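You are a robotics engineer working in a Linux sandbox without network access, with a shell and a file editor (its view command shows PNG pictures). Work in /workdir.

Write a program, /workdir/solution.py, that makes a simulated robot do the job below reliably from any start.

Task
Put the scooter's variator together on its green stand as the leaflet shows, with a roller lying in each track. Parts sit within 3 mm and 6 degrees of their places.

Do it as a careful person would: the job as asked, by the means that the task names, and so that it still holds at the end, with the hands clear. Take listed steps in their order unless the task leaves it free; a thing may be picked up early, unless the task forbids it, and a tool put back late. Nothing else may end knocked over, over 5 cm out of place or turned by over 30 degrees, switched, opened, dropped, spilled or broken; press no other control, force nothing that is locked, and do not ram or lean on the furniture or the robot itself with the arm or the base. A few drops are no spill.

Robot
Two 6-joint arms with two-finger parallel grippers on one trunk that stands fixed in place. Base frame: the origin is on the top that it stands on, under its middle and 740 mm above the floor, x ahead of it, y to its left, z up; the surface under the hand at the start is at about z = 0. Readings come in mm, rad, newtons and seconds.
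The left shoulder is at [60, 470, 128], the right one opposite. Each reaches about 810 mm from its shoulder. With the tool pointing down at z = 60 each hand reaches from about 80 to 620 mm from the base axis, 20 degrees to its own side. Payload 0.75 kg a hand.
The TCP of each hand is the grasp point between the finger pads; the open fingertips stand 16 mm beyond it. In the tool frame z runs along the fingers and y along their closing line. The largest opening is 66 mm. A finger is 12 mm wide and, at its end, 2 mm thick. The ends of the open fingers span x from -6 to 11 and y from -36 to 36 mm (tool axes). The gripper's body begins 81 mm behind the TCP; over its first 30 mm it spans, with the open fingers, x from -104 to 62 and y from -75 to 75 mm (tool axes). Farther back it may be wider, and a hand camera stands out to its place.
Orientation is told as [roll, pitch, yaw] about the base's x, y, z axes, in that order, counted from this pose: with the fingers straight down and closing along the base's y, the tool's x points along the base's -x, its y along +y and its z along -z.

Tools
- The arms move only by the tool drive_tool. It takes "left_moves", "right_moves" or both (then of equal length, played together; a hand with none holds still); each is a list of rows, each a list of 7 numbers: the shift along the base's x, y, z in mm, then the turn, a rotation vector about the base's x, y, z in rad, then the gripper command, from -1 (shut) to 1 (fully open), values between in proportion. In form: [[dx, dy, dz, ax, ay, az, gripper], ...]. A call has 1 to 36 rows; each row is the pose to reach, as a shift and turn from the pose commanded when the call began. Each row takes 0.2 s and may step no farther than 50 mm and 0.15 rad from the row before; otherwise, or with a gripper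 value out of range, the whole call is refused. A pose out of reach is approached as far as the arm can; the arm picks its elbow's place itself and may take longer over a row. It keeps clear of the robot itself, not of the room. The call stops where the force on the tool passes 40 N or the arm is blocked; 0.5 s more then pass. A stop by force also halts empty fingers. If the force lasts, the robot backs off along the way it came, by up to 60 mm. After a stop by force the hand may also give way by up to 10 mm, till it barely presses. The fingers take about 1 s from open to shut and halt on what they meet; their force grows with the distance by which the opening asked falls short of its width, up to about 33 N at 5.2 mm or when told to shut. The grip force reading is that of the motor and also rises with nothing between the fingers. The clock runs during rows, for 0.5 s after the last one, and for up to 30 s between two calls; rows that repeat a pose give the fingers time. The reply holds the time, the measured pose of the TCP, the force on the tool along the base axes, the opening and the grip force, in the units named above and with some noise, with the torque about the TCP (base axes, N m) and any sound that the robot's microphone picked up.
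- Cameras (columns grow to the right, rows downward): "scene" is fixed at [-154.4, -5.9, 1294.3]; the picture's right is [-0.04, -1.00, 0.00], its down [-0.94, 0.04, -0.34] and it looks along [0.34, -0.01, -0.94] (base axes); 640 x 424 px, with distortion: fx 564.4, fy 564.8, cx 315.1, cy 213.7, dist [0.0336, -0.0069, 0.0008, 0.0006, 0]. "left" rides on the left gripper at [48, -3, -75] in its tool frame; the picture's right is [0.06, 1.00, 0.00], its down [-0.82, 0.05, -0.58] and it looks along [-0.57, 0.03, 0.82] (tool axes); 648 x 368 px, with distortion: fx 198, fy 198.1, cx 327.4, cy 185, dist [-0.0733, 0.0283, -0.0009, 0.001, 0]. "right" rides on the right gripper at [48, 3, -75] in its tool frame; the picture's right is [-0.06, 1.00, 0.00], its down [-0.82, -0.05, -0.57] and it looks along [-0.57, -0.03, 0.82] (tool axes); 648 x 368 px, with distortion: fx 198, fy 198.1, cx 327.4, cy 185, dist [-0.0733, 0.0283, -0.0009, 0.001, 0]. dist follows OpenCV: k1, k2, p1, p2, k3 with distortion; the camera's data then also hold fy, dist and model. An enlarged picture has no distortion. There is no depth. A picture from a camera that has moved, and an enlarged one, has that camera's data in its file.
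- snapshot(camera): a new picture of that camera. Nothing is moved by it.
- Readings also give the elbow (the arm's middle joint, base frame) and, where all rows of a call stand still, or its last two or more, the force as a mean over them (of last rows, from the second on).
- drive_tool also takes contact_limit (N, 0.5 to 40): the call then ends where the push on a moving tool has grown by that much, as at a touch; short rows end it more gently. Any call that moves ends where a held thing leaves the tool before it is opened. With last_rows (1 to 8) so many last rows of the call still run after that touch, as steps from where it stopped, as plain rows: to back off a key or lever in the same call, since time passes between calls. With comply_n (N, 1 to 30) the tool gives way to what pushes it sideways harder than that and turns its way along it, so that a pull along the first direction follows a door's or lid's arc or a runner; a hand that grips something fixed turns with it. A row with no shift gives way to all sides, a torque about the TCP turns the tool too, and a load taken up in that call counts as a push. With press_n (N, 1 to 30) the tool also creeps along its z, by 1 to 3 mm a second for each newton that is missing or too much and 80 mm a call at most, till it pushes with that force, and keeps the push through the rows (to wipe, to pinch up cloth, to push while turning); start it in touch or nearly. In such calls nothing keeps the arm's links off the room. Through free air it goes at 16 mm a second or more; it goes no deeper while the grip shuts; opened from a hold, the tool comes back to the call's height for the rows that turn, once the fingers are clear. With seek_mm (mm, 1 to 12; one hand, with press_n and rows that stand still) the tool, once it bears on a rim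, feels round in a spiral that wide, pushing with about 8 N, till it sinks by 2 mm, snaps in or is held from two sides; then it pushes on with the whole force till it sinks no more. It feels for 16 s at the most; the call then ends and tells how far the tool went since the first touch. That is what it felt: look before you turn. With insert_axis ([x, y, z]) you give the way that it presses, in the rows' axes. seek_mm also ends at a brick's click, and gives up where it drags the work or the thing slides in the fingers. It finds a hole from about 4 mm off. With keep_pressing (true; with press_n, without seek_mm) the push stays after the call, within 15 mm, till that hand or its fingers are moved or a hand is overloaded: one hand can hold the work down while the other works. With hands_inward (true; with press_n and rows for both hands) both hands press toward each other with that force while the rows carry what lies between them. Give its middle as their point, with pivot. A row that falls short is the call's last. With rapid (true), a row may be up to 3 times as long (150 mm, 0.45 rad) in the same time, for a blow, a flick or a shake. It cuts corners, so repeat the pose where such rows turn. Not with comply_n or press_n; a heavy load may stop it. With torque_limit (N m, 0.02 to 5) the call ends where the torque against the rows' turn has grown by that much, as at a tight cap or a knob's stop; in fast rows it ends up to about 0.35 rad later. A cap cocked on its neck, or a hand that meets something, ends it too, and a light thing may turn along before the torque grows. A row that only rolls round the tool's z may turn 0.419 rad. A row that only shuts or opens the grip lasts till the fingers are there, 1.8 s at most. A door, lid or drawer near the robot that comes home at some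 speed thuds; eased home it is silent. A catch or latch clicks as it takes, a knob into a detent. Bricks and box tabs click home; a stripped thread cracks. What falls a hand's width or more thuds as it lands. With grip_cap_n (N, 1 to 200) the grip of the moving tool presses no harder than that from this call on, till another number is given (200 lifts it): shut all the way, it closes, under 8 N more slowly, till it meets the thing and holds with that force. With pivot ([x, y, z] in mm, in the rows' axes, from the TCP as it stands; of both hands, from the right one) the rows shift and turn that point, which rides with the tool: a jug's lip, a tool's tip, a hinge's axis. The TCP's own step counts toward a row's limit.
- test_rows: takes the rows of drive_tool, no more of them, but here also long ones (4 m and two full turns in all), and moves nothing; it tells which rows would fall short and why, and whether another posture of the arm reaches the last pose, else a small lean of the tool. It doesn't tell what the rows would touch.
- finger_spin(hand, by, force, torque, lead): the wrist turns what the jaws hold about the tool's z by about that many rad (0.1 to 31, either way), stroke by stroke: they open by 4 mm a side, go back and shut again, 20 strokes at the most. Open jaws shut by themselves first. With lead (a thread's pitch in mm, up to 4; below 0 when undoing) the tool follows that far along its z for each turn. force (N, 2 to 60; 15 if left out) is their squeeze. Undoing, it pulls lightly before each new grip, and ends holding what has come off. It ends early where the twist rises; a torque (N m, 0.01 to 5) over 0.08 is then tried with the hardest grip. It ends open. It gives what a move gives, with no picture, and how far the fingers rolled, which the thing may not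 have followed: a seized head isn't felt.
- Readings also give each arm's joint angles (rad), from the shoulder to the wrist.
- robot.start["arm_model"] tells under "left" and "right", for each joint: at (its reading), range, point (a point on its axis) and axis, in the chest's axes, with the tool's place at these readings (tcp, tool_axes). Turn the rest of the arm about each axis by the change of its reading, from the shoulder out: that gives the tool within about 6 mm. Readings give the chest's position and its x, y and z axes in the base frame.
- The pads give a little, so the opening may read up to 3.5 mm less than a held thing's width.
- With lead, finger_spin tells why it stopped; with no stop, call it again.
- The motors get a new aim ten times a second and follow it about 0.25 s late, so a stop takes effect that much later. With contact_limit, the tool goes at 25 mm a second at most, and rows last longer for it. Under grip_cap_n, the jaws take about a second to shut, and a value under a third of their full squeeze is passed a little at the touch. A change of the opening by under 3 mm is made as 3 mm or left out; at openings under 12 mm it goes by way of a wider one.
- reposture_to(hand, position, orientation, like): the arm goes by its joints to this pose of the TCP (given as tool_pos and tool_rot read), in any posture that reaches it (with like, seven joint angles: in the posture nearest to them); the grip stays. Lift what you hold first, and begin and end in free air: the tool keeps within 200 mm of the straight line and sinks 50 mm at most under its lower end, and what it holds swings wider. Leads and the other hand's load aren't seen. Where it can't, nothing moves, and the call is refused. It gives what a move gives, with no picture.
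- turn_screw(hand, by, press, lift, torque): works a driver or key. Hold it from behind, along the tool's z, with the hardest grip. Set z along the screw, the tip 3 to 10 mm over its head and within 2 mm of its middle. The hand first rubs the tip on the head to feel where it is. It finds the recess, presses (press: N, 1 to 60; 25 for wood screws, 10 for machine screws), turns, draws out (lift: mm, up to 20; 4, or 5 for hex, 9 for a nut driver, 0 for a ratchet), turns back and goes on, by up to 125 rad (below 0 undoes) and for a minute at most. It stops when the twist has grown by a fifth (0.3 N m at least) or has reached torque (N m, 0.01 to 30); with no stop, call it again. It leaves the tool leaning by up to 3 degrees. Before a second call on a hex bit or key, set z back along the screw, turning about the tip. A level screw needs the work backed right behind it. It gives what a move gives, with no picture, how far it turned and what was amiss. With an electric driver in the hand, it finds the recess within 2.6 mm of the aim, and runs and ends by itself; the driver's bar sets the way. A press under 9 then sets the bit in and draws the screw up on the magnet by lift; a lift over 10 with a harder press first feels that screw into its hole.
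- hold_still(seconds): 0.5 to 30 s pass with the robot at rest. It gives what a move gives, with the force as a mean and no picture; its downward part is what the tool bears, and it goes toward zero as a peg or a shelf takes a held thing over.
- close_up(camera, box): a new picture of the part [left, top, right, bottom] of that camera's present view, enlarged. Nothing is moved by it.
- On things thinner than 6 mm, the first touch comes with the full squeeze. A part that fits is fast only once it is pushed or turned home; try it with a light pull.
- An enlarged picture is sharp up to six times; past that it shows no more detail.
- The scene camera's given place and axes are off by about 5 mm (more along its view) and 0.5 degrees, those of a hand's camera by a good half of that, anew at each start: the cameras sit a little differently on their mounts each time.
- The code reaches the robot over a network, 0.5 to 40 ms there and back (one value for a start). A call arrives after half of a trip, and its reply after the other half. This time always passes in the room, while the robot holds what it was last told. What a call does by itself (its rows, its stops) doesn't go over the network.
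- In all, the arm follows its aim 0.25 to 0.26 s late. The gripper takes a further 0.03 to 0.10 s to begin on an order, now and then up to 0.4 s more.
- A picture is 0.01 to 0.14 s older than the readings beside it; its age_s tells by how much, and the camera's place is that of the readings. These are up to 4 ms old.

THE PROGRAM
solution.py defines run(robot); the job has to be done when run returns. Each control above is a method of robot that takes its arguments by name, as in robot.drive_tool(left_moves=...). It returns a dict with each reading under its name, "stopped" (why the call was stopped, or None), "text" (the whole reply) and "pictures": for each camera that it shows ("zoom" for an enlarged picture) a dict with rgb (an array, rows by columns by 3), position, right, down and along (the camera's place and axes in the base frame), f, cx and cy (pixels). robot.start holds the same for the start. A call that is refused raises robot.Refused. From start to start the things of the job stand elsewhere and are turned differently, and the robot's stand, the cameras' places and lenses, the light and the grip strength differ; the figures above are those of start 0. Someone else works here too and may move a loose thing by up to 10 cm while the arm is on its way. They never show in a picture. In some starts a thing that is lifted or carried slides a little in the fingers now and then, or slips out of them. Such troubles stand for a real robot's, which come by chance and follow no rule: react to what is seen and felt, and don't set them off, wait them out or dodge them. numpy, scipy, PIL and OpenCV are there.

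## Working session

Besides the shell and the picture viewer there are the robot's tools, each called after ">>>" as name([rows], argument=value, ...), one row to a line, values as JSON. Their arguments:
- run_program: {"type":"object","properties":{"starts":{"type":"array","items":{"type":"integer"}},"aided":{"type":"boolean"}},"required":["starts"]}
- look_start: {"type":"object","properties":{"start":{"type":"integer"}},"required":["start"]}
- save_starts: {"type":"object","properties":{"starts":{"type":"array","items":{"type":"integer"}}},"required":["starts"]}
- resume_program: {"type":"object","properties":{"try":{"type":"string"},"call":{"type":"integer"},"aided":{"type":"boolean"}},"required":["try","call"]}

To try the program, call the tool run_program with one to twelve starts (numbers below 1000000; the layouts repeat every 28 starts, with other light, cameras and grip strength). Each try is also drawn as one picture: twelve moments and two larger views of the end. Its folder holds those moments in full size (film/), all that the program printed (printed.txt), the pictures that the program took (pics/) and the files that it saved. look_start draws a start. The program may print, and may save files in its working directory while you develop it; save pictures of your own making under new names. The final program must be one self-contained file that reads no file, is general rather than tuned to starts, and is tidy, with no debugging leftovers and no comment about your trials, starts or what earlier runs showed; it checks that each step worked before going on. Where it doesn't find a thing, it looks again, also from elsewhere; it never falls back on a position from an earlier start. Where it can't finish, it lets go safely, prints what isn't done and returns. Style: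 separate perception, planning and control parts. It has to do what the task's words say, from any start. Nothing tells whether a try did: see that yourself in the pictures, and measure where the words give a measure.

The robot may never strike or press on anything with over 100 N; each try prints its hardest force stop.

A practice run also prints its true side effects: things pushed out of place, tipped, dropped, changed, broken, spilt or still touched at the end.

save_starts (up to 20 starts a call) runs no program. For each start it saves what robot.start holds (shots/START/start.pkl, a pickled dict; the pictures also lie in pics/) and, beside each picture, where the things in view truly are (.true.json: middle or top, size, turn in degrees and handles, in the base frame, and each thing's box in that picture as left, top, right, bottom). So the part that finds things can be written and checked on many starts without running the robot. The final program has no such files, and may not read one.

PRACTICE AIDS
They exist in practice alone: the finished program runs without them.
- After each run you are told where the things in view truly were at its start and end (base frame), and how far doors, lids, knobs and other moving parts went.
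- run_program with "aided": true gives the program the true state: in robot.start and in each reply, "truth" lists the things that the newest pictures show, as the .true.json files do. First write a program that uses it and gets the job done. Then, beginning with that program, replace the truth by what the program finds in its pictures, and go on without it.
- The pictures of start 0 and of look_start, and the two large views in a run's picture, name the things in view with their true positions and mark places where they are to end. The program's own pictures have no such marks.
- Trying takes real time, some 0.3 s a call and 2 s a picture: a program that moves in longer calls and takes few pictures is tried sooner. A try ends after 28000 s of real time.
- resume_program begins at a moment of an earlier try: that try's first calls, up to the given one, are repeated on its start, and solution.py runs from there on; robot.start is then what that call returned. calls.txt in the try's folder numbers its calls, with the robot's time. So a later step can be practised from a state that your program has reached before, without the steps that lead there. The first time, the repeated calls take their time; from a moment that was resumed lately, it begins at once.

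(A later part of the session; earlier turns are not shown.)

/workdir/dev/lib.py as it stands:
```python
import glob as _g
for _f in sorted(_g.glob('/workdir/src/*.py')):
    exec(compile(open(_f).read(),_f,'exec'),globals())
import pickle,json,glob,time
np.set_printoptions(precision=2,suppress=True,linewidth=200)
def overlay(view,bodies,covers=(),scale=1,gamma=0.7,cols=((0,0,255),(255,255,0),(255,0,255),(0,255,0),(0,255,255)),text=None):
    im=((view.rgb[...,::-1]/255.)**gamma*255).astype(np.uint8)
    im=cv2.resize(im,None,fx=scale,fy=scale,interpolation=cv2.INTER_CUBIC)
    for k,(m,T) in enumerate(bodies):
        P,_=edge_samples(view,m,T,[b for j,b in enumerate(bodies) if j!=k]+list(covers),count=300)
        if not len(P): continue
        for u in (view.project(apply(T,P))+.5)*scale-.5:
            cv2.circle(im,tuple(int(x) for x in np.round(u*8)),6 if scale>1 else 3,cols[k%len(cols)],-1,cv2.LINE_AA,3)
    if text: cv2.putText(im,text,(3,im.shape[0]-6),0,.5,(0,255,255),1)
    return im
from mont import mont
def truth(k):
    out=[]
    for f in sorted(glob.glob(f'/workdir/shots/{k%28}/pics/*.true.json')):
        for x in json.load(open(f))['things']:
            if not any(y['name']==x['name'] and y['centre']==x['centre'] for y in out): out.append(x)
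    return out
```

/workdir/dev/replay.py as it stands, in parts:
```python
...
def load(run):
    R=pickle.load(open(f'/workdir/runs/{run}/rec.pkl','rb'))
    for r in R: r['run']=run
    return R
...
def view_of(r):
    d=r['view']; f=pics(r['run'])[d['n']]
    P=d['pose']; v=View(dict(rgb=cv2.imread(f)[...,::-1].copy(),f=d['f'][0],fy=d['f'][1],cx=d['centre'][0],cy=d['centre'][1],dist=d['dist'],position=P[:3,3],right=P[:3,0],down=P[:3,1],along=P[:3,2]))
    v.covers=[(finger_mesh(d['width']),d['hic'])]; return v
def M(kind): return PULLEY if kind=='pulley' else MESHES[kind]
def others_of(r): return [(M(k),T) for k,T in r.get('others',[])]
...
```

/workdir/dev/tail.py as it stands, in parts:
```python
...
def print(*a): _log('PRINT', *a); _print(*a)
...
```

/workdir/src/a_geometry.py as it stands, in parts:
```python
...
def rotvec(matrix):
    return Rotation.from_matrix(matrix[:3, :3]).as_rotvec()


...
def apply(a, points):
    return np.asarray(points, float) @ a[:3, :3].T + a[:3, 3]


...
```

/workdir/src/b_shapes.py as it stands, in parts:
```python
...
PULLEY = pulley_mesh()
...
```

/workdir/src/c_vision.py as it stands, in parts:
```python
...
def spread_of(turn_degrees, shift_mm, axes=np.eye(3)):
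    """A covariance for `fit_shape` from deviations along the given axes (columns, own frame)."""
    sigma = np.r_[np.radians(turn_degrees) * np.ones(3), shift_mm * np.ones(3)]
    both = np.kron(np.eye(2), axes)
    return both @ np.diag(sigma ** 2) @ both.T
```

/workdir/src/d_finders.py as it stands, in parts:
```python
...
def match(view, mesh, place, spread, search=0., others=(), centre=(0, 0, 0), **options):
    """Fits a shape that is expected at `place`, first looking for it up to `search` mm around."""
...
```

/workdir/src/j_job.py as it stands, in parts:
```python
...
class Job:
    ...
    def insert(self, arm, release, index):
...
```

```bash
cd /workdir && grep -n "PLAN slide" runs/014_start3/log.txt | head -3; awk '/PLAN slide/{f=1} f' runs/014_start3/log.txt | cut -c1-180
```

```text
162:196   277 PLAN slide right lean 0 open 22 cost 0.39 tips [116.73 112.31  17.17] spot None way 2
166:200   282 PLAN slide left lean -40 open 23 cost 2.08 tips [113.84 115.94  16.25] spot [-167.6   162.03    0.  ] way 1
175:210   298 PLAN slide right lean 20 open 22 cost 0.57 tips [117.   110.25  16.51] spot [   0.26 -126.05    9.2 ] way 1
196   277 PLAN slide right lean 0 open 22 cost 0.39 tips [116.73 112.31  17.17] spot None way 2
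197   282  down [-0.06 -0.94 -0.24] bias [ 0.  -0.3 -0.4 -0.1 -1.2 -1. ]
198   282 rec slide [117. 112.  16.] -> [114.81 111.58  15.08] z[-0.01  0.   -1.  ] yaw -167 fit 0.82 420 col 0.98
199   282 test_rows left hand would fall short: row 9, 10, 11, 12, 13, 14, 15, 16, 17, 18, 19, 20, 21, 22 (row 9: the arm would meet the other arm; short by 18.0 mm and 0.035 rad; 
200   282 PLAN slide left lean -40 open 23 cost 2.08 tips [113.84 115.94  16.25] spot [-167.6   162.03    0.  ] way 1
202   298  down [-0.6  -0.64  0.97] bias [ 0.   0.3  2.   1.3 -2.4 -1.9]
203   298 rec slide [115. 112.  15.] -> [116.5  110.16  17.92] z[-0.    0.01  1.  ] yaw -167 fit 0.81 752 col 0.84
204   298 test_rows right hand would fall short: row 26, 29 (row 26: the arm would meet the other arm; short by 11.0 mm and 5.009 rad; no clear posture reaches the last pose from h
205   298 test_rows right hand would fall short: row 26, 29 (row 26: the arm would meet the other arm; short by 11.0 mm and 5.009 rad; no clear posture reaches the last pose from h
206   298 test_rows right hand would fall short: row 13 (row 13: the arm would meet the other arm; short by 19.0 mm and 0.0 rad; another posture of the arm reaches the last pose) [
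207   298 test_rows right hand would fall short: row 26, 29 (row 26: the arm would meet the other arm; short by 11.0 mm and 5.027 rad; no clear posture reaches the last pose from h
208   298 test_rows right hand would fall short: row 14, 15, 16, 17 (row 14: the arm would meet the other arm; short by 22.0 mm and 0.087 rad; no clear posture reaches the last pos
209   298 test_rows right hand would fall short: row 13 (row 13: the arm would meet the other arm; short by 16.0 mm and 0.0 rad; another posture of the arm reaches the last pose) [
210   298 PLAN slide right lean 20 open 22 cost 0.57 tips [117.   110.25  16.51] spot [   0.26 -126.05    9.2 ] way 1
212   310  down [ 1.86 -2.2  -0.63] bias [ 0.   1.  -5.  -0.1  3.5 -1.5]
213   310 rec slide [116. 110.  18.] -> [115.65 111.75  16.1 ] z[-0.  0.  1.] yaw -167 fit 0.71 730 col 0.90
214   310 PLAN slide right lean 0 open 22 cost 0.49 tips [115.65 111.75  17.1 ] spot None way 1
215   319  down [-0.56  0.81 -1.37] bias [ 0.  -2.9 -0.9 -0.1  0.8 -1.5]
216   319 rec slide [116. 112.  16.] -> [114.67 111.64  16.31] z[0.01 0.   1.  ] yaw -167 fit 0.70 714 col 0.98
217   319 PLAN slide right lean 0 open 22 cost 0.26 tips [114.68 111.64  17.31] spot None way 1
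218   322  align [ 0.5   0.67 -1.09] [-0.4  -0.3   0.07]
219   324  lower [ 0.3  -0.59  0.88] tips z 18.2 F [3.6, 4.2, -2.0]
220   326  grip 0.0 -> 10.0
222   334  down [-0.61  0.26  0.67] bias [ 0.  -2.9  0.6 -0.3 -0.7 -0.9]
223   334 held slide [-0.09 -0.03  1.77] d[-0.09 -0.03  0.77] turn[ 0.52 -0.5   0.25] w 10.0 best 0.75
224   334 sight right True 0.76 462 miss [-1.06 -0.93  0.06] [-0.25  0.05 -0.65] left [ 1.    0.88 -0.07]
226   338  align [-0.18 -0.28  3.31] [-0.41 -0.72 -0.34]
227   340  lower [-0.16 -0.36  3.65] tips z 80.1 F [0.3, 0.2, 5.6]
229   342 held slide [-0.1  -0.03  1.79] d[-0.01 -0.    0.02] turn[ 0.01 -0.01 -0.04] w 10.0 best 0.74
230   342 sight right True 0.78 456 miss [-0.96 -0.55  0.11] [-0.01  0.01 -0.73] left [ 0.89  0.52 -0.12]
233   348  align [ 0.16 -0.41  3.54] [-0.44 -0.68 -0.  ]
234   350  lower [0.5  1.06 4.87] tips z 81.4 F [0.8, 1.8, 6.8]
236   351 held slide [-0.09 -0.04  1.77] d[ 0.01 -0.   -0.02] turn[-0.01  0.01  0.04] w 10.0 best 0.76
237   351 sight right True 0.77 458 miss [-0.73 -0.75  0.1 ] [ 0.06 -0.   -0.67] left [ 0.68  0.67 -0.11]
238   354  align [-0.12  0.32  3.74] [-0.02 -0.82  0.12]
239   356  lower [0.13 0.46 4.05] tips z 80.5 F [3.3, 2.4, 6.1]
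241   357 held slide [-0.09 -0.03  1.76] d[ 0.01  0.   -0.01] turn[-0.02 -0.02 -0.03] w 10.0 best 0.76
242   357 sight right True 0.78 456 miss [-0.72 -0.57 -0.02] [ 0.    0.06 -0.59] left [0.66 0.52 0.01]
247   367  align [-0.58 -0.79  4.35] [-0.2  -0.68  0.07]
248   369  lower [0.13 0.41 3.95] tips z 80.4 F [0.6, 0.0, 5.0]
249   370 PRINT Setback: the slide does not go in
251   376  down [ 0.97 -0.27  0.12] bias [ 0.  -2.8  0.9  1.2  1.3  0.8]
252   377  lower [ 0.5  -0.58  0.09] tips z 18.5 F [2.0, 0.4, 2.1]
253   378  grip 18.1 -> 18.0
255   380 PLAN slide right lean 0 open 22 cost 0.02 tips [   2.13 -126.92   17.69] spot None way 1
256   382  down [ 0.36 -0.41  0.31] bias [ 0.  -1.5  0.2  1.2  2.4  0.8]
257   382 rec slide [   2. -127.   17.] -> [   1.94 -126.66   16.79] z[-0.01 -0.    1.  ] yaw 32 fit 0.72 682 col 0.98
258   382 PLAN slide right lean 0 open 22 cost 0.01 tips [   1.93 -126.66   17.79] spot None way 1
258   382  align [ 0.56 -0.67  0.21] [-0.14  0.12 -0.33]
259   386  lower [ 1.19 -0.09 -0.2 ] tips z 17.6 F [5.0, 2.2, -0.6]
260   387  grip 0.0 -> 10.0
262   392  down [-0.35  0.32 -0.39] bias [ 0.  -2.9  1.2  1.2  1.1  0.8]
263   392 held slide [ 1.33 -0.    0.78] d[ 1.33 -0.   -0.22] turn[-0.18 -0.09  0.49] w 10.0 best 0.73
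264   392 sight right True 0.76 466 miss [-0.59 -0.53  0.19] [-0.01 -0.02 -0.58] left [ 0.53  0.48 -0.19]
269   402  align [0.69 0.77 3.04] [ 0.47 -0.44  0.1 ]
270   404  lower [-1.09 -1.2  -0.35] tips z 75.1 F [0.6, -0.1, -1.1]
271   406  lower [-0.38 -0.57  0.71] tips z 62.6 F [-0.1, -0.1, -0.7]
272   407  grip 15.1 -> 15.1
274   409 seat slide True [-0.74 -0.08 -0.01] [-0.12 -0.29  0.16] best 0.67 n 631
275   409 PLAN slide right lean 20 open 22 cost 0.47 tips [ 38.48 279.07  14.85] spot [   1.92 -126.44    9.2 ] way 1
276   414  down [-2.66 -0.    1.07] bias [ 0.  -2.9 -3.2 -0.   2.   2.1]
277   414 rec slide [ 38. 279.  16.] -> [ 36.54 279.36  14.54] z[ 0.01  0.01 -1.  ] yaw 42 fit 0.86 409 col 0.90
278   414 PLAN slide right lean 45 open 22 cost 1.26 tips [ 35.73 278.64  15.58] spot [   1.92 -126.44    9.2 ] way 2
279   419  down [0.2  2.08 5.08] bias [ 0.   0.4 -1.2  8.9  3.2 -3.5]
280   419 rec slide [ 37. 279.  15.] -> [ 37.35 279.13  15.79] z[-0.02 -0.01  1.  ] yaw 42 fit 0.77 559 col 0.73
281   419 PLAN slide right lean 20 open 22 cost 0.50 tips [ 37.75 279.48  14.39] spot [   1.92 -126.44    9.2 ] way 1
282   424  down [-0.06 -1.01  0.4 ] bias [ 0.   0.4 -2.2  8.9  0.7 -2.2]
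283   424 rec slide [ 37. 279.  16.] -> [ 36.59 279.24  15.57] z[-0.01 -0.    1.  ] yaw 42 fit 0.77 642 col 0.92
284   424 PLAN slide right lean 20 open 22 cost 0.37 tips [ 36.99 279.58  14.16] spot [   1.92 -126.44    9.2 ] way 1
286   430  down [-0.46 -0.83 -3.69] bias [ 0.   0.4 -5.1  6.9  3.9  0.3]
286   430  align [-0.46 -0.83 -3.69] [-0.15  0.48 -0.09]
287   433  lower [-1.32  0.27 -2.15] tips z 12.0 F [6.2, 12.3, -1.7]
288   434  grip 0.0 -> 10.0
290   441  down [1.93 1.2  1.58] bias [ 0.   0.1 -0.8  6.9  3.3  0.3]
291   441 held slide [-1.66 -0.04 -3.27] d[-1.66 -0.04 -1.77] turn[ 0.4  -0.64  0.57] w 10.0 best 0.65
292   443  lower [1.09 1.38 0.56] tips z 13.0 F [0.8, -0.8, -1.6]
293   444  grip 18.1 -> 18.0
295   445 PLAN slide right lean 0 open 22 cost 0.04 tips [   2.96 -125.13   17.66] spot None way 1
296   448  down [-1.11  0.99  0.42] bias [0.  0.2 0.2 6.9 0.1 0.3]
297   448 rec slide [   3. -125.   17.] -> [   3.39 -125.29   16.39] z[-0.01 -0.    1.  ] yaw 31 fit 0.71 680 col 0.98
298   448 PLAN slide right lean 0 open 22 cost 0.01 tips [   3.38 -125.29   17.39] spot None way 1
301   455  align [-0.45  0.07  1.06] [ 0.56  0.06 -0.09]
302   458  lower [ 0.49  0.48 -0.85] tips z 16.5 F [3.9, 3.0, -1.3]
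303   459  grip 0.0 -> 10.0
305   467  down [ 0.81  0.73 -0.25] bias [ 0.  -2.1  2.7  2.2 -0.6  0.4]
306   467 held slide [ 0.15 -0.01 -0.61] d[ 0.15 -0.01 -1.61] turn[ 0.41  0.1  -0.03] w 10.0 best 0.70
307   467 sight right True 0.78 487 miss [-0.99 -0.82 -0.25] [ 0.05  0.03 -0.6 ] left [0.85 0.69 0.23]
310   473  align [-0.27 -0.2   4.43] [ 0.13 -0.07 -0.15]
311   475  lower [-1.07 -0.64 -0.19] tips z 73.9 F [-0.4, 0.8, -1.1]
312   476  lower [-0.68  0.38  0.64] tips z 61.1 F [1.2, 2.5, 1.0]
313   478  grip 15.1 -> 15.1
315   479 seat slide True [ 0.64  0.5  -0.29] [ 0.01 -0.1  -0.12] best 0.78 n 697
316   479 PLAN slide left lean 0 open 22 cost 0.40 tips [131.05 263.98  14.74] spot [-166.79  161.53    0.  ] way 1
318   492  down [-0.6   1.11 -0.34] bias [ 0.  -0.1  1.9  1.3 -6.1 -1.9]
319   492 rec slide [131. 264.  16.] -> [131.7  264.12  16.88] z[0. 0. 1.] yaw 25 fit 0.75 757 col 0.88
320   492 PLAN slide left lean 0 open 22 cost 0.16 tips [131.7  264.12  15.38] spot [-166.79  161.53    0.  ] way 1
321   497  align [ 0.28 -0.21 -1.81] [ 0.71 -0.99  0.02]
322   499  lower [-1.21  1.09 -1.78] tips z 13.6 F [-7.7, 8.4, -1.6]
323   500  grip 0.0 -> 10.0
325   505  down [-2.64 -1.6  -0.5 ] bias [ 0.  -1.5  3.2  1.3 -1.8 -2.1]
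326   505 held slide [ 0.11  0.06 -1.84] d[ 0.11  0.06 -0.34] turn[-0.1  -1.33 -0.36] w 10.0 best 0.71
327   507  lower [-1.11 -0.83  0.58] tips z 5.6 F [0.3, -2.5, 0.1]
328   508  grip 18.1 -> 18.0
330   510 test_rows right hand would fall short: row 9, 10, 11, 12, 13, 14 (row 9: the arm would meet the other arm; short by 22.0 mm and 0.052 rad; no clear posture reaches the la
331   510 test_rows right hand would fall short: row 9, 10, 11, 12, 13, 14 (row 9: the arm would meet the other arm; short by 22.0 mm and 0.052 rad; no clear posture reaches the la
332   510 test_rows right hand would fall short: row 9, 10, 11, 12, 13, 14 (row 9: the arm would meet the other arm; short by 21.0 mm and 0.052 rad; no clear posture reaches the la
333   510 PLAN slide left lean 0 open 22 cost 0.03 tips [-167.9   160.71    5.98] spot [-166.79  161.53    0.  ] way 1
334   515  down [-0.61 -0.65 -1.02] bias [ 0.  -2.3  2.   1.3  1.9 -2.1]
335   515 rec slide [-168.  161.    7.] -> [-168.01  160.69    7.45] z[0.   0.01 1.  ] yaw 71 fit 0.84 748 col 0.80
336   515 test_rows right hand would fall short: row 9, 10, 11, 12, 13, 14 (row 9: the arm would meet the other arm; short by 16.0 mm and 0.035 rad; no clear posture reaches the la
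337   515 test_rows right hand would fall short: row 9, 10, 11, 12, 13, 14 (row 9: the arm would meet the other arm; short by 16.0 mm and 0.035 rad; no clear posture reaches the la
338   515 test_rows right hand would fall short: row 9, 10, 11, 12, 13, 14 (row 9: the arm would meet the other arm; short by 16.0 mm and 0.035 rad; no clear posture reaches the la
339   515 PLAN slide left lean 0 open 22 cost 0.02 tips [-168.01  160.68    5.95] spot [-166.79  161.53    0.  ] way 1
339   515  align [-0.49 -0.63 -0.99] [-1.23  0.24 -0.2 ]
340   521  lower [-0.41  0.19  0.47] tips z 6.4 F [-0.5, 3.9, -1.5]
341   522  grip 0.0 -> 10.0
343   526  down [ 0.27 -0.57  0.29] bias [ 0.  -1.4  1.1  1.3  4.8 -2.1]
344   526 held slide [-0.29  0.06 -0.94] d[-0.29  0.06  0.56] turn[ 0.16  1.22 -0.11] w 10.0 best 0.76
345   528  lower [-0.12  1.23  0.9 ] tips z 6.9 F [-0.3, 0.6, -0.3]
346   529  grip 18.1 -> 18.0
348   530 test_rows right hand would fall short: row 9, 10, 11, 12, 13, 14 (row 9: the arm would meet the other arm; short by 17.0 mm and 0.052 rad; no clear posture reaches the la
349   530 test_rows right hand would fall short: row 9, 10, 11, 12, 13, 14 (row 9: the arm would meet the other arm; short by 17.0 mm and 0.052 rad; no clear posture reaches the la
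350   530 test_rows right hand would fall short: row 10, 11, 12, 13, 14 (row 10: the arm would meet the other arm; short by 17.0 mm and 0.052 rad; no clear posture reaches the last
351   530 PLAN slide left lean 0 open 22 cost 0.02 tips [-166.91  162.78    6.29] spot [-166.79  161.53    0.  ] way 1
352   535  down [ 0.11  2.65 -0.05] bias [ 0.   0.5 -2.5  1.3  0.8 -2.1]
353   535 rec slide [-167.  163.    8.] -> [-166.71  162.49    7.72] z[0.   0.01 1.  ] yaw 71 fit 0.86 755 col 0.82
354   535 test_rows right hand would fall short: row 9, 10, 11, 12, 13, 14 (row 9: the arm would meet the other arm; short by 25.0 mm and 0.07 rad; no clear posture reaches the las
355   535 test_rows right hand would fall short: row 9, 10, 11, 12, 13, 14 (row 9: the arm would meet the other arm; short by 25.0 mm and 0.07 rad; no clear posture reaches the las
356   535 test_rows right hand would fall short: row 9, 10, 11, 12, 13, 14 (row 9: the arm would meet the other arm; short by 25.0 mm and 0.07 rad; no clear posture reaches the las
357   535 PLAN slide left lean 0 open 22 cost 0.02 tips [-166.71  162.48    6.22] spot [-166.79  161.53    0.  ] way 1
358   541  down [-1.22 -0.99  0.08] bias [ 0.  -0.8  0.1  1.3  0.1 -2.1]
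359   543  align [-0.17 -0.84  0.46] [ 0.   -0.26  0.08]
360   546  lower [-0.03 -0.75 -0.59] tips z 5.6 F [0.2, -3.5, -1.0]
361   547  grip 0.0 -> 10.0
363   551  down [-0.26  0.39 -0.26] bias [ 0.  -0.7 -0.8  0.7  1.1 -2.6]
364   551 held slide [ 0.51  0.05 -1.89] d[ 0.51  0.05 -0.39] turn[ 0.23  0.7  -0.39] w 10.0 best 0.71
365   552  lower [ 0.14 -0.27  0.44] tips z 5.5 F [0.7, -3.4, 0.5]
366   554  grip 18.1 -> 18.0
368   555 test_rows right hand would fall short: row 9, 10, 11, 12, 13, 14 (row 9: the arm would meet the other arm; short by 19.0 mm and 0.052 rad; no clear posture reaches the la
369   555 test_rows right hand would fall short: row 9, 10, 11, 12, 13, 14 (row 9: the arm would meet the other arm; short by 19.0 mm and 0.052 rad; no clear posture reaches the la
370   555 test_rows right hand would fall short: row 9, 10, 11, 12, 13, 14 (row 9: the arm would meet the other arm; short by 19.0 mm and 0.052 rad; no clear posture reaches the la
371   555 PLAN slide left lean 0 open 22 cost 0.02 tips [-166.65  161.26    5.85] spot [-166.79  161.53    0.  ] way 1
372   560  down [ 0.24  0.6  -0.15] bias [ 0.  -0.9 -0.8  0.7 -0.5 -2.6]
373   560 rec slide [-167.  161.    7.] -> [-166.46  161.42    7.68] z[-0.    0.01  1.  ] yaw 71 fit 0.85 751 col 0.80
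374   560 test_rows right hand would fall short: row 9, 10, 11, 12, 13, 14 (row 9: the arm would meet the other arm; short by 25.0 mm and 0.07 rad; no clear posture reaches the las
375   560 test_rows right hand would fall short: row 9, 10, 11, 12, 13, 14 (row 9: the arm would meet the other arm; short by 25.0 mm and 0.07 rad; no clear posture reaches the las
376   560 test_rows right hand would fall short: row 9, 10, 11, 12, 13, 14 (row 9: the arm would meet the other arm; short by 25.0 mm and 0.07 rad; no clear posture reaches the las
377   560 PLAN slide left lean 0 open 22 cost 0.02 tips [-166.46  161.41    6.18] spot [-166.79  161.53    0.  ] way 1
377   560  align [ 0.05  0.44 -0.48] [ 1.34 -0.03  0.07]
378   567  lower [ 0.58 -1.58  0.08] tips z 6.3 F [0.7, -7.7, -1.1]
379   568  grip 0.0 -> 10.0
381   571  down [1.41 0.27 0.59] bias [ 0.   1.7 -4.   0.7  2.9 -2.6]
382   571 held slide [ 1.46  0.06 -1.29] d[1.46 0.06 0.21] turn[ 0.02 -1.07 -0.15] w 10.0 best 0.76
< truncated lines 157-200 >
... col 0.85
432   630 test_rows right hand would fall short: row 9, 10, 11, 12, 13, 14 (row 9: the arm would meet the other arm; short by 19.0 mm and 0.052 rad; no clear posture reaches the la
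433   630 test_rows right hand would fall short: row 9, 10, 11, 12, 13, 14 (row 9: the arm would meet the other arm; short by 19.0 mm and 0.052 rad; no clear posture reaches the la
434   630 test_rows right hand would fall short: row 9, 10, 11, 12, 13, 14 (row 9: the arm would meet the other arm; short by 19.0 mm and 0.052 rad; no clear posture reaches the la
435   630 PLAN slide left lean 0 open 22 cost 0.02 tips [-166.98  162.37    5.8 ] spot [-166.79  161.53    0.  ] way 1
436   636  align [-0.03 -0.11  0.88] [-0.   -0.06  0.14]
437   639  lower [ 0.37 -1.48  0.35] tips z 6.1 F [1.6, -8.6, -0.5]
438   640  grip 0.0 -> 10.0
440   644  down [-0.4   0.34 -0.17] bias [ 0.  -2.7  1.9  1.1 -1.2 -1.6]
441   644 held slide [ 1.14  0.07 -1.52] d[ 1.14  0.07 -0.02] turn[-0.22  0.39  0.01] w 10.0 best 0.73
442   646  lower [0.4  0.25 0.58] tips z 6.0 F [-0.5, -0.3, -2.2]
443   647  grip 18.1 -> 18.0
445   648 test_rows right hand would fall short: row 9, 10, 11, 12, 13, 14 (row 9: the arm would meet the other arm; short by 19.0 mm and 0.052 rad; no clear posture reaches the la
446   648 test_rows right hand would fall short: row 9, 10, 11, 12, 13, 14 (row 9: the arm would meet the other arm; short by 19.0 mm and 0.052 rad; no clear posture reaches the la
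447   648 test_rows right hand would fall short: row 10, 11, 12, 13, 14 (row 10: the arm would meet the other arm; short by 18.0 mm and 0.052 rad; no clear posture reaches the last
448   648 PLAN slide left lean 0 open 22 cost 0.02 tips [-166.39  161.78    5.98] spot [-166.79  161.53    0.  ] way 1
449   653  down [-0.36 -0.78 -0.09] bias [ 0.  -3.8  3.4  1.1 -0.7 -1.6]
450   653 rec slide [-166.  162.    7.] -> [-166.19  162.04    7.35] z[-0.    0.01  1.  ] yaw 71 fit 0.85 719 col 0.81
451   653 test_rows right hand would fall short: row 9, 10, 11, 12, 13, 14 (row 9: the arm would meet the other arm; short by 22.0 mm and 0.052 rad; no clear posture reaches the la
452   653 test_rows right hand would fall short: row 9, 10, 11, 12, 13, 14 (row 9: the arm would meet the other arm; short by 22.0 mm and 0.052 rad; no clear posture reaches the la
453   653 test_rows right hand would fall short: row 9, 10, 11, 12, 13, 14 (row 9: the arm would meet the other arm; short by 22.0 mm and 0.052 rad; no clear posture reaches the la
454   653 PLAN slide left lean 0 open 22 cost 0.02 tips [-166.19  162.03    5.85] spot [-166.79  161.53    0.  ] way 1
456   661  align [ 0.76 -0.38  0.71] [ 0.71 -0.67 -0.41]
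457   664  lower [ 0.44 -0.14  0.26] tips z 6.1 F [1.6, -4.9, -0.7]
458   665  grip 0.0 -> 10.0
460   668  down [-1.03 -1.7   0.08] bias [ 0.  -3.7  3.6  1.   3.4 -1.3]
461   668 held slide [-0.2   0.07 -1.26] d[-0.2   0.07  0.24] turn[ 0.44 -0.76 -0.25] w 10.0 best 0.75
462   670  lower [-1.69  1.53  1.42] tips z 7.1 F [-0.9, 4.8, -0.6]
463   671  grip 18.1 -> 18.0
465   673 test_rows right hand would fall short: row 9, 10, 11, 12, 13, 14 (row 9: the arm would meet the other arm; short by 19.0 mm and 0.052 rad; no clear posture reaches the la
466   673 test_rows right hand would fall short: row 9, 10, 11, 12, 13, 14 (row 9: the arm would meet the other arm; short by 19.0 mm and 0.052 rad; no clear posture reaches the la
467   673 test_rows right hand would fall short: row 10, 11, 12, 13, 14 (row 10: the arm would meet the other arm; short by 18.0 mm and 0.052 rad; no clear posture reaches the last
468   673 PLAN slide left lean 0 open 22 cost 0.02 tips [-168.48  163.06    6.82] spot [-166.79  161.53    0.  ] way 1
469   678  down [-0.39 -0.45  1.25] bias [ 0.  -2.4  4.4  1.   2.8 -1.3]
470   678 rec slide [-168.  163.    8.] -> [-168.41  162.12    7.55] z[0.   0.01 1.  ] yaw 71 fit 0.82 742 col 0.77
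471   678 test_rows right hand would fall short: row 9, 10, 11, 12, 13, 14 (row 9: the arm would meet the other arm; short by 19.0 mm and 0.052 rad; no clear posture reaches the la
472   678 test_rows right hand would fall short: row 9, 10, 11, 12, 13, 14 (row 9: the arm would meet the other arm; short by 19.0 mm and 0.052 rad; no clear posture reaches the la
473   678 test_rows right hand would fall short: row 9, 10, 11, 12, 13, 14 (row 9: the arm would meet the other arm; short by 19.0 mm and 0.052 rad; no clear posture reaches the la
474   678 PLAN slide left lean 0 open 22 cost 0.02 tips [-168.41  162.11    6.05] spot [-166.79  161.53    0.  ] way 1
474   678  align [-0.45  0.5   2.01] [-0.27  0.64 -0.19]
475   684  lower [-0.89  2.06 -0.68] tips z 5.4 F [-0.8, 2.5, -0.7]
476   685  grip 0.0 -> 10.0
478   689  down [ 0.71 -0.21 -0.49] bias [ 0.  -5.3  8.3  1.  -0.5 -1.3]
479   689 held slide [-1.66  0.08 -2.03] d[-1.66  0.08 -0.53] turn[-0.67  0.02 -0.16] w 10.0 best 0.67
480   691  lower [-0.48  1.59  0.65] tips z 5.5 F [1.1, -1.3, 0.1]
481   692  grip 18.1 -> 18.0
483   694 test_rows right hand would fall short: row 9, 10, 11, 12, 13, 14 (row 9: the arm would meet the other arm; short by 16.0 mm and 0.035 rad; no clear posture reaches the la
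484   694 test_rows right hand would fall short: row 9, 10, 11, 12, 13, 14 (row 9: the arm would meet the other arm; short by 16.0 mm and 0.035 rad; no clear posture reaches the la
485   694 test_rows right hand would fall short: row 9, 10, 11, 12, 13, 14 (row 9: the arm would meet the other arm; short by 14.0 mm and 0.035 rad; no clear posture reaches the la
486   694 PLAN slide left lean 0 open 22 cost 0.02 tips [-167.27  163.12    6.05] spot [-166.79  161.53    0.  ] way 1
487   699  down [-1.64  2.18  0.76] bias [ 0.  -1.1  2.8  1.  -2.1 -1.3]
488   699 rec slide [-167.  163.    8.] -> [-166.98  162.14    7.53] z[-0.    0.01  1.  ] yaw 71 fit 0.81 722 col 0.85
489   699 test_rows right hand would fall short: row 9, 10, 11, 12, 13, 14 (row 9: the arm would meet the other arm; short by 19.0 mm and 0.052 rad; no clear posture reaches the la
490   699 test_rows right hand would fall short: row 9, 10, 11, 12, 13, 14 (row 9: the arm would meet the other arm; short by 19.0 mm and 0.052 rad; no clear posture reaches the la
491   699 test_rows right hand would fall short: row 9, 10, 11, 12, 13, 14 (row 9: the arm would meet the other arm; short by 17.0 mm and 0.052 rad; no clear posture reaches the la
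492   699 PLAN slide left lean 0 open 22 cost 0.02 tips [-166.98  162.12    6.03] spot [-166.79  161.53    0.  ] way 1
493   705  down [-0.7   0.62 -0.74] bias [ 0.  -0.8  0.5  1.  -1.3 -1.3]
493   705  align [-0.7   0.62 -0.74] [ 0.1   0.02 -0.07]
494   707  lower [-0.48 -0.46 -0.65] tips z 5.4 F [0.0, 0.9, -1.8]
495   708  grip 0.0 -> 10.0
497   712  down [-0.49 -0.89 -0.89] bias [ 0.  -2.4  1.1  1.   1.2 -1.3]
498   712 held slide [ 0.36  0.04 -2.1 ] d[ 0.36  0.04 -0.6 ] turn[ 0.07 -0.07 -0.75] w 10.0 best 0.70
499   714  lower [-0.2  -0.85  0.61] tips z 5.4 F [0.5, -4.1, -0.2]
500   715  grip 18.1 -> 18.0
502   716 test_rows right hand would fall short: row 9, 10, 11, 12, 13, 14 (row 9: the arm would meet the other arm; short by 20.0 mm and 0.052 rad; no clear posture reaches the la
503   716 test_rows right hand would fall short: row 9, 10, 11, 12, 13, 14 (row 9: the arm would meet the other arm; short by 20.0 mm and 0.052 rad; no clear posture reaches the la
504   716 test_rows right hand would fall short: row 9, 10, 11, 12, 13, 14 (row 9: the arm would meet the other arm; short by 19.0 mm and 0.052 rad; no clear posture reaches the la
505   716 PLAN slide left lean 0 open 22 cost 0.02 tips [-166.99  160.69    6.01] spot [-166.79  161.53    0.  ] way 1
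506   722  down [-0.7  -0.62  0.3 ] bias [ 0.  -3.9  4.4  1.  -1.5 -1.3]
507   722 rec slide [-167.  161.    8.] -> [-166.54  159.69    7.73] z[-0.    0.01  1.  ] yaw 72 fit 0.85 716 col 0.83
508   722 test_rows right hand would fall short: row 9, 10, 11, 12, 13, 14 (row 9: the arm would meet the other arm; short by 20.0 mm and 0.052 rad; no clear posture reaches the la
509   722 test_rows right hand would fall short: row 9, 10, 11, 12, 13, 14 (row 9: the arm would meet the other arm; short by 20.0 mm and 0.052 rad; no clear posture reaches the la
510   722 test_rows right hand would fall short: row 9, 10, 11, 12, 13, 14 (row 9: the arm would meet the other arm; short by 20.0 mm and 0.052 rad; no clear posture reaches the la
511   722 PLAN slide left lean 0 open 22 cost 0.02 tips [-166.54  159.68    6.23] spot [-166.79  161.53    0.  ] way 1
512   727  align [-0.03 -0.06  0.51] [ 0.06 -0.08  0.04]
513   730  lower [ 0.07 -0.66  0.21] tips z 6.4 F [0.3, -4.5, -0.8]
514   731  grip 0.0 -> 10.0
516   735  down [-0.29 -0.8  -0.23] bias [ 0.  -4.2  4.4  0.9  0.8 -1.7]
517   735 held slide [ 0.31  0.06 -0.98] d[0.31 0.06 0.52] turn[0.47 0.18 0.02] w 10.0 best 0.76
518   737  lower [-0.23  1.01  0.5 ] tips z 6.4 F [0.1, -0.2, -1.1]
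519   738  grip 18.1 -> 18.0
521   739 test_rows right hand would fall short: row 9, 10, 11, 12, 13, 14 (row 9: the arm would meet the other arm; short by 17.0 mm and 0.052 rad; no clear posture reaches the la
522   739 test_rows right hand would fall short: row 9, 10, 11, 12, 13, 14 (row 9: the arm would meet the other arm; short by 17.0 mm and 0.052 rad; no clear posture reaches the la
523   739 test_rows right hand would fall short: row 10, 11, 12, 13, 14 (row 10: the arm would meet the other arm; short by 17.0 mm and 0.052 rad; no clear posture reaches the last
524   739 PLAN slide left lean 0 open 22 cost 0.02 tips [-167.02  162.54    5.9 ] spot [-166.79  161.53    0.  ] way 1
525   744  down [-0.24  0.96 -0.97] bias [ 0.  -4.6  2.7  0.9  0.2 -1.7]
526   744 rec slide [-167.  163.    7.] -> [-167.06  162.63    7.42] z[-0.    0.01  1.  ] yaw 71 fit 0.83 752 col 0.83
527   744 test_rows right hand would fall short: row 9, 10, 11, 12, 13, 14 (row 9: the arm would meet the other arm; short by 21.0 mm and 0.052 rad; no clear posture reaches the la
528   744 test_rows right hand would fall short: row 9, 10, 11, 12, 13, 14 (row 9: the arm would meet the other arm; short by 21.0 mm and 0.052 rad; no clear posture reaches the la
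529   744 test_rows right hand would fall short: row 9, 10, 11, 12, 13, 14 (row 9: the arm would meet the other arm; short by 21.0 mm and 0.052 rad; no clear posture reaches the la
530   744 PLAN slide left lean 0 open 22 cost 0.02 tips [-167.06  162.62    5.92] spot [-166.79  161.53    0.  ] way 1
530   744  align [-0.2   0.88 -0.98] [ 0.65  0.51 -0.  ]
531   750  lower [ 0.13 -0.16  0.76] tips z 6.7 F [0.8, -3.4, -1.3]
532   752  grip 0.0 -> 10.0
534   755  down [ 0.45 -0.9   1.08] bias [ 0.  -4.2  4.8  0.9  0.1 -1.7]
535   755 held slide [-0.03  0.08 -1.01] d[-0.03  0.08  0.49] turn[-0.4  -0.37 -0.02] w 10.0 best 0.74
536   757  lower [0.29 1.02 0.74] tips z 6.6 F [1.0, 0.0, -0.2]
537   758  grip 18.1 -> 18.0
539   759 test_rows right hand would fall short: row 9, 10, 11, 12, 13, 14 (row 9: the arm would meet the other arm; short by 17.0 mm and 0.052 rad; no clear posture reaches the la
540   759 test_rows right hand would fall short: row 9, 10, 11, 12, 13, 14 (row 9: the arm would meet the other arm; short by 17.0 mm and 0.052 rad; no clear posture reaches the la
541   759 test_rows right hand would fall short: row 10, 11, 12, 13, 14 (row 10: the arm would meet the other arm; short by 18.0 mm and 0.052 rad; no clear posture reaches the last
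542   759 PLAN slide left lean 0 open 22 cost 0.02 tips [-166.49  162.55    6.14] spot [-166.79  161.53    0.  ] way 1
543   764  down [-0.64  3.1   0.09] bias [ 0.   0.4 -3.1  0.9 -0.6 -1.7]
544   764 rec slide [-167.  163.    8.] -> [-166.14  162.61    7.5 ] z[-0.    0.01  1.  ] yaw 71 fit 0.81 723 col 0.81
545   764 test_rows right hand would fall short: row 9, 10, 11, 12, 13, 14 (row 9: the arm would meet the other arm; short by 17.0 mm and 0.052 rad; no clear posture reaches the la
546   764 test_rows right hand would fall short: row 9, 10, 11, 12, 13, 14 (row 9: the arm would meet the other arm; short by 17.0 mm and 0.052 rad; no clear posture reaches the la
547   764 test_rows right hand would fall short: row 9, 10, 11, 12, 13, 14 (row 9: the arm would meet the other arm; short by 17.0 mm and 0.052 rad; no clear posture reaches the la
548   764 PLAN slide left lean 0 open 22 cost 0.02 tips [-166.14  162.6     6.  ] spot [-166.79  161.53    0.  ] way 1
549   770  down [-1.41 -2.13  0.14] bias [ 0.  -2.3  2.   0.9 -1.  -1.7]
550   772  down [0.05 0.45 0.33] bias [ 0.  -2.2  2.6  0.9 -3.3 -1.7]
550   772  align [0.05 0.45 0.33] [ 0.14 -0.04 -0.26]
551   775  lower [0.42 0.4  0.5 ] tips z 6.5 F [0.1, 0.4, -0.3]
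552   776  grip 0.0 -> 10.0
554   780  down [-1.01  0.8   0.19] bias [ 0.  -0.6  0.2  0.9 -3.7 -1.7]
555   780 held slide [-0.18  0.06 -0.97] d[-0.18  0.06  0.53] turn[ 0.19  0.2  -0.26] w 10.0 best 0.75
556   782  lower [-0.36 -2.22  0.58] tips z 6.5 F [0.5, -5.2, 0.2]
557   783  grip 18.1 -> 18.0
559   785 test_rows right hand would fall short: row 9, 10, 11, 12, 13, 14 (row 9: the arm would meet the other arm; short by 20.0 mm and 0.052 rad; no clear posture reaches the la
560   785 test_rows right hand would fall short: row 9, 10, 11, 12, 13, 14 (row 9: the arm would meet the other arm; short by 20.0 mm and 0.052 rad; no clear posture reaches the la
561   785 test_rows right hand would fall short: row 9, 10, 11, 12, 13, 14 (row 9: the arm would meet the other arm; short by 19.0 mm and 0.052 rad; no clear posture reaches the la
562   785 PLAN slide left lean 0 open 22 cost 0.02 tips [-167.15  159.31    5.98] spot [-166.79  161.53    0.  ] way 1
563   789  down [ 0.61 -2.88  0.04] bias [ 0.  -3.5  5.5  0.9 -0.5 -1.7]
564   789 rec slide [-167.  159.    7.] -> [-166.94  158.4     7.47] z[-0.    0.01  1.  ] yaw 71 fit 0.85 743 col 0.86
565   789 test_rows right hand would fall short: row 9, 10, 11, 12, 13, 14 (row 9: the arm would meet the other arm; short by 22.0 mm and 0.052 rad; no clear posture reaches the la
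566   789 test_rows right hand would fall short: row 9, 10, 11, 12, 13, 14 (row 9: the arm would meet the other arm; short by 22.0 mm and 0.052 rad; no clear posture reaches the la
567   789 test_rows right hand would fall short: row 9, 10, 11, 12, 13, 14 (row 9: the arm would meet the other arm; short by 22.0 mm and 0.052 rad; no clear posture reaches the la
568   789 PLAN slide left lean 0 open 22 cost 0.02 tips [-166.94  158.39    5.97] spot [-166.79  161.53    0.  ] way 1
569   794  align [ 0.53 -0.43 -0.06] [ 0.25 -0.18 -0.26]
570   797  lower [-0.01  2.53  0.07] tips z 6.0 F [0.2, 6.6, -1.3]
571   798  grip 0.0 -> 10.0
573   801  down [-1.08  2.42 -0.26] bias [ 0.  -1.   0.3  2.  -0.4  0.2]
574   801 held slide [-1.46  0.07 -1.4 ] d[-1.46  0.07  0.1 ] turn[-0.17 -0.54 -0.11] w 10.0 best 0.73
575   803  lower [-0.88 -1.52  0.49] tips z 6.0 F [0.7, -0.6, -1.3]
576   804  grip 18.1 -> 18.0
577   805 PRINT Not done: the slide could not be seated
578   810 END real 1408
```

```bash
cd /workdir && awk '/PLAN boss/{f=1} /PLAN slide/{f=0} f' runs/014_start3/log.txt | grep -v "test_rows\| down \|rec \|PLAN" | cut -c1-120 | sed 's/  */ /g'
```

```text
 52 55 align [-0.2 -0.39 1.69] [-0.58 -0.72 0.05]
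 53 58 lower [ 0.05 -3.07 -1.44] tips z 28.4 F [-1.0, -2.8, -1.0]
 54 59 grip 0.0 -> 19.9
 57 64 held boss [-2.51 0.29 10.09] d[-2.51 0.29 -1.41] turn[-1.24 -0.27 1.62] w 19.9 best 0.83
 58 64 sight right True 0.77 519 miss [ 0.45 -0.27 0.31] [-0.04 0.33 -0.05] left [-0.17 0.16 -0.2 ]
 61 70 align [ 0.06 0.32 -0.68] [ 0.23 0.31 -0.08]
 62 72 lower [-0.09 0.16 0.62] tips z 107.9 F [-0.4, -0.9, -1.4]
 63 77 lower [ 0.05 -0.2 0.3 ] tips z 56.0 F [-0.2, 1.6, -1.8]
 64 78 grip 25.0 -> 24.8
 66 79 seat boss True [-0.05 -0.31 0.89] [-0.27 -0.15 -0.54] best 0.85 n 485
 71 87 align [-0.94 -0.06 0.21] [-0.1 -0.06 0.15]
 72 90 lower [-0.56 -0.9 -0.63] tips z 20.8 F [-0.4, -1.0, -0.6]
 73 91 grip 0.0 -> 12.9
 76 97 held roller [-0.26 0.04 2.21] d[-0.26 0.04 -0.79] turn[0.4 8.74 0.77] w 12.9 best 0.88
 77 97 sight right True 0.78 488 miss [ 0.39 -0.23 0.36] [ 0.06 0.06 -0.09] left [-0.17 0.11 -0.21]
 79 101 align [ 0.19 -0.13 3.64] [0.05 0.15 0.26]
 80 102 lower [-0.03 -0.05 -0.31] tips z 59.1 F [1.2, 0.2, -0.9]
 81 104 lower [ 0.81 0.4 -0.1 ] tips z 58.9 F [0.7, 0.8, -1.3]
 82 105 grip 18.0 -> 17.9
 84 106 seat roller True [0.28 0.98 0.37] [ 0.09 -0.05 4.06] best 0.90 n 382
 89 114 align [0.39 0.29 0.03] [ 0.05 -0.13 0.18]
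 90 116 lower [0.45 0.79 0.07] tips z 20.9 F [0.4, 2.2, -0.2]
 91 118 grip 0.0 -> 12.8
 94 124 held roller [-0.02 0.07 2.43] d[-0.02 0.07 -0.57] turn[-0.12 1.27 -0.05] w 12.8 best 0.91
 95 124 sight right True 0.82 505 miss [ 0.22 -0.28 -0.08] [-0.15 0.11 0.02] left [-0.11 0.21 0.07]
100 134 align [1.16 0.73 4.59] [ 0.16 -0.5 0.01]
101 136 lower [ 0.14 -0.38 0.2 ] tips z 59.8 F [0.9, 2.3, -0.7]
102 137 lower [ 0.01 0.01 -0.22] tips z 58.8 F [1.5, 0.5, -1.9]
103 139 grip 18.0 -> 17.9
105 140 seat roller True [-0.26 0.64 -0.46] [-0.07 0.11 -1.55] best 0.91 n 381
110 147 align [-0.62 -0.16 0.19] [ 0.07 0.2 -0.03]
111 150 lower [-0.33 -0.07 0.38] tips z 20.8 F [1.7, 1.9, -0.8]
112 151 grip 0.0 -> 12.8
115 157 held roller [0.23 0.1 2.82] d[ 0.23 0.1 -0.18] turn[-0.29 2.29 -0.09] w 12.8 best 0.91
116 157 sight right True 0.81 478 miss [ 0.09 -0.07 -0.09] [-0.19 -0.08 -0.06] left [-0.07 0.08 0.08]
117 159 align [-0.03 0.32 2.94] [ 0.28 -0.14 0.12]
118 161 lower [0.68 1.13 5. ] tips z 65.0 F [-0.4, 1.7, 7.3]
120 163 held roller [0.14 0.01 2.97] d[-0.09 -0.08 0.15] turn[0.25 0.81 0.13] w 12.8 best 0.92
121 163 sight right True 0.81 478 miss [ 0.25 -0.08 0.01] [-0.15 -0.07 -0.01] left [-0.18 0.08 -0. ]
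126 172 align [ 0.04 -0.22 5.13] [-0.3 0.25 -0.44]
127 175 lower [0.88 1.41 4.98] tips z 65.1 F [-0.6, -1.6, 7.6]
129 176 held roller [0.24 0.08 2.88] d[ 0.1 0.06 -0.08] turn[-0.11 1.7 -0.17] w 12.8 best 0.91
130 176 sight right True 0.80 487 miss [ 0.12 -0.29 0.17] [-0.14 -0.05 -0.08] left [-0.1 0.24 -0.14]
135 186 align [0.16 1.05 0.67] [-0.04 0.16 0.39]
136 188 lower [0.1 0.46 0.85] tips z 60.9 F [0.9, 0.8, 0.3]
137 189 lower [ 0.25 0.17 -0.15] tips z 58.9 F [-0.7, -1.3, -2.3]
138 190 grip 18.0 -> 17.9
140 192 seat roller True [0.04 0.47 0.07] [0.03 0.07 0.06] best 0.91 n 381
145 200 align [-0.02 -0.67 -0.67] [-0.15 0.08 0.02]
146 202 lower [-0.03 -0.26 0.43] tips z 12.1 F [-1.8, -6.6, -1.5]
147 203 grip 0.0 -> 12.8
150 209 held roller [-0.15 0.08 3.57] d[-0.15 0.08 0.57] turn[ -0.26 -11.15 0.13] w 12.8 best 0.85
151 209 sight right True 0.76 325 miss [-0.07 -0.29 -0.05] [-0.1 -0.01 0.05] left [0.05 0.17 0.05]
152 211 align [ 0.03 -0.04 3.1 ] [-0.11 0.3 0.2 ]
153 213 lower [ 0.08 -0.2 -0.28] tips z 60.5 F [1.8, 1.9, -0.4]
154 214 lower [-0.24 -0.21 -0.55] tips z 58.5 F [2.0, 2.9, 0.3]
155 215 grip 18.0 -> 17.9
157 217 seat roller True [ 0.08 0.52 -0.04] [ 0.13 0.03 -8.56] best 0.81 n 381
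163 228 align [0.09 0.54 3.17] [ 0.46 0.28 -0.06]
164 231 lower [-0.26 -0.2 0.37] tips z 20.5 F [-2.3, -7.1, -2.0]
165 232 grip 0.0 -> 12.8
168 238 held roller [0.43 0.11 3.29] d[0.43 0.11 0.29] turn[-0.71 -6.91 -0.07] w 12.8 best 0.90
169 238 sight right True 0.76 377 miss [0.1 0.18 0.16] [-0.03 0.07 -0.01] left [-0.08 -0.15 -0.15]
172 244 align [0.44 0.08 0.79] [ 0.2 -0.22 0.04]
173 246 lower [ 0.44 -0.3 -0.18] tips z 60.3 F [1.7, 2.0, -1.0]
174 247 lower [ 0.12 -0.35 -0.15] tips z 58.9 F [-1.4, -1.7, -1.9]
175 248 grip 18.0 -> 17.9
177 249 seat roller True [ 0.65 0.84 -0.04] [-0.11 0.05 -0.13] best 0.91 n 381
183 258 align [-0.55 0.66 1.8 ] [ 0.3 0.55 -0.08]
184 261 lower [-0.39 -0.99 0.73] tips z 20.8 F [0.8, 0.5, -0.9]
185 262 grip 0.0 -> 12.8
188 269 held roller [-0.49 0.17 3.86] d[-0.49 0.17 0.86] turn[-1.12 -7.89 -0.42] w 12.8 best 0.88
189 269 sight right True 0.77 303 miss [0.01 0.04 0.19] [-0.02 -0.07 -0.03] left [-0.01 -0.03 -0.18]
190 271 align [0.01 0. 2.06] [ 0.3 0.27 -0.14]
191 273 lower [-0.16 -0.11 -0.96] tips z 60.1 F [0.7, 1.4, -1.7]
192 274 lower [-0.08 -0.32 -0.31] tips z 58.7 F [1.0, -0.6, -1.4]
193 275 grip 18.0 -> 17.9
195 277 seat roller True [1.18 0.95 1.43] [-0.29 -0.47 -0.03] best 0.90 n 379
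```

```bash
cd /workdir/dev && cat > /tmp/t1.py <<'E'
import sys; sys.path.insert(0,'/workdir/dev')
from replay import *
R=load('014_start3')
for r in R:
    if r['op']=='seat':
        v=view_of(r); f=match(v,PULLEY,np.eye(4),spread_of([.1,.1,1],[2,2,.2]),0,others_of(r)[1:]+[(M(r['kind']),r['out'])])
        print(r['view']['n'],f.score,f.count,apply(f.pose,[0,0,60]),np.degrees(rotvec(f.pose)))
E
OMP_NUM_THREADS=1 python /tmp/t1.py; sed -n '192,224p' ../runs/014_start3/calls.txt | tr '\n' ';'; python replay.py 014_start3:195,198,203,213,216,223,224,274,315
```

```text
66 0.8049421336028595 351 [ 0.28 -0.22 60.29] [-0.05  0.05 -0.01]
84 0.7447727434693606 167 [ 0.19 -0.05 60.39] [-0.02  0.01  0.05]
105 0.7840464633143085 145 [-0.1   0.03 60.18] [-0.09  0.04 -0.08]
140 0.7813386570370369 160 [-0.32  0.1  60.1 ] [-0.03  0.    0.03]
157 0.8272569213437092 194 [ 0.17  0.33 60.24] [-0.   -0.06  0.03]
177 0.8187460003005937 217 [-0.03  0.18 60.01] [-0.02  0.01 -0.01]
195 0.25558261252124 198 [-0.48 -0.07 59.79] [ 0.03  0.   -0.01]
274 0.7142141457362357 145 [-0.5  -0.35 60.24] [-0.01  0.03 -0.52]
315 0.46897575271911457 143 [-0.76 -0.94 60.  ] [ 0.    0.04 -2.27]
192 274.2 s drive_tool;193 275.2 s drive_tool;194 276.7 s drive_tool;195 276.7 s close_up;196 277.3 s test_rows;197 281.8 s drive_tool;198 281.8 s close_up;199 285.0 s test_rows;200 285.8 s test_rows;201 292.8 s drive_tool;202 298.4 s drive_tool;203 298.5 s close_up;204 299.6 s test_rows;205 299.8 s test_rows;206 300.6 s test_rows;207 300.9 s test_rows;208 301.1 s test_rows;209 301.3 s test_rows;210 301.5 s test_rows;211 306.2 s drive_tool;212 310.5 s drive_tool;213 310.5 s close_up;214 311.7 s test_rows;215 318.9 s drive_tool;216 318.9 s close_up;217 320.0 s test_rows;218 322.0 s drive_tool;219 324.5 s drive_tool;220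 325.6 s drive_tool;221 326.8 s drive_tool;222 334.2 s drive_tool;223 334.2 s close_up;224 334.4 s close_up;
```

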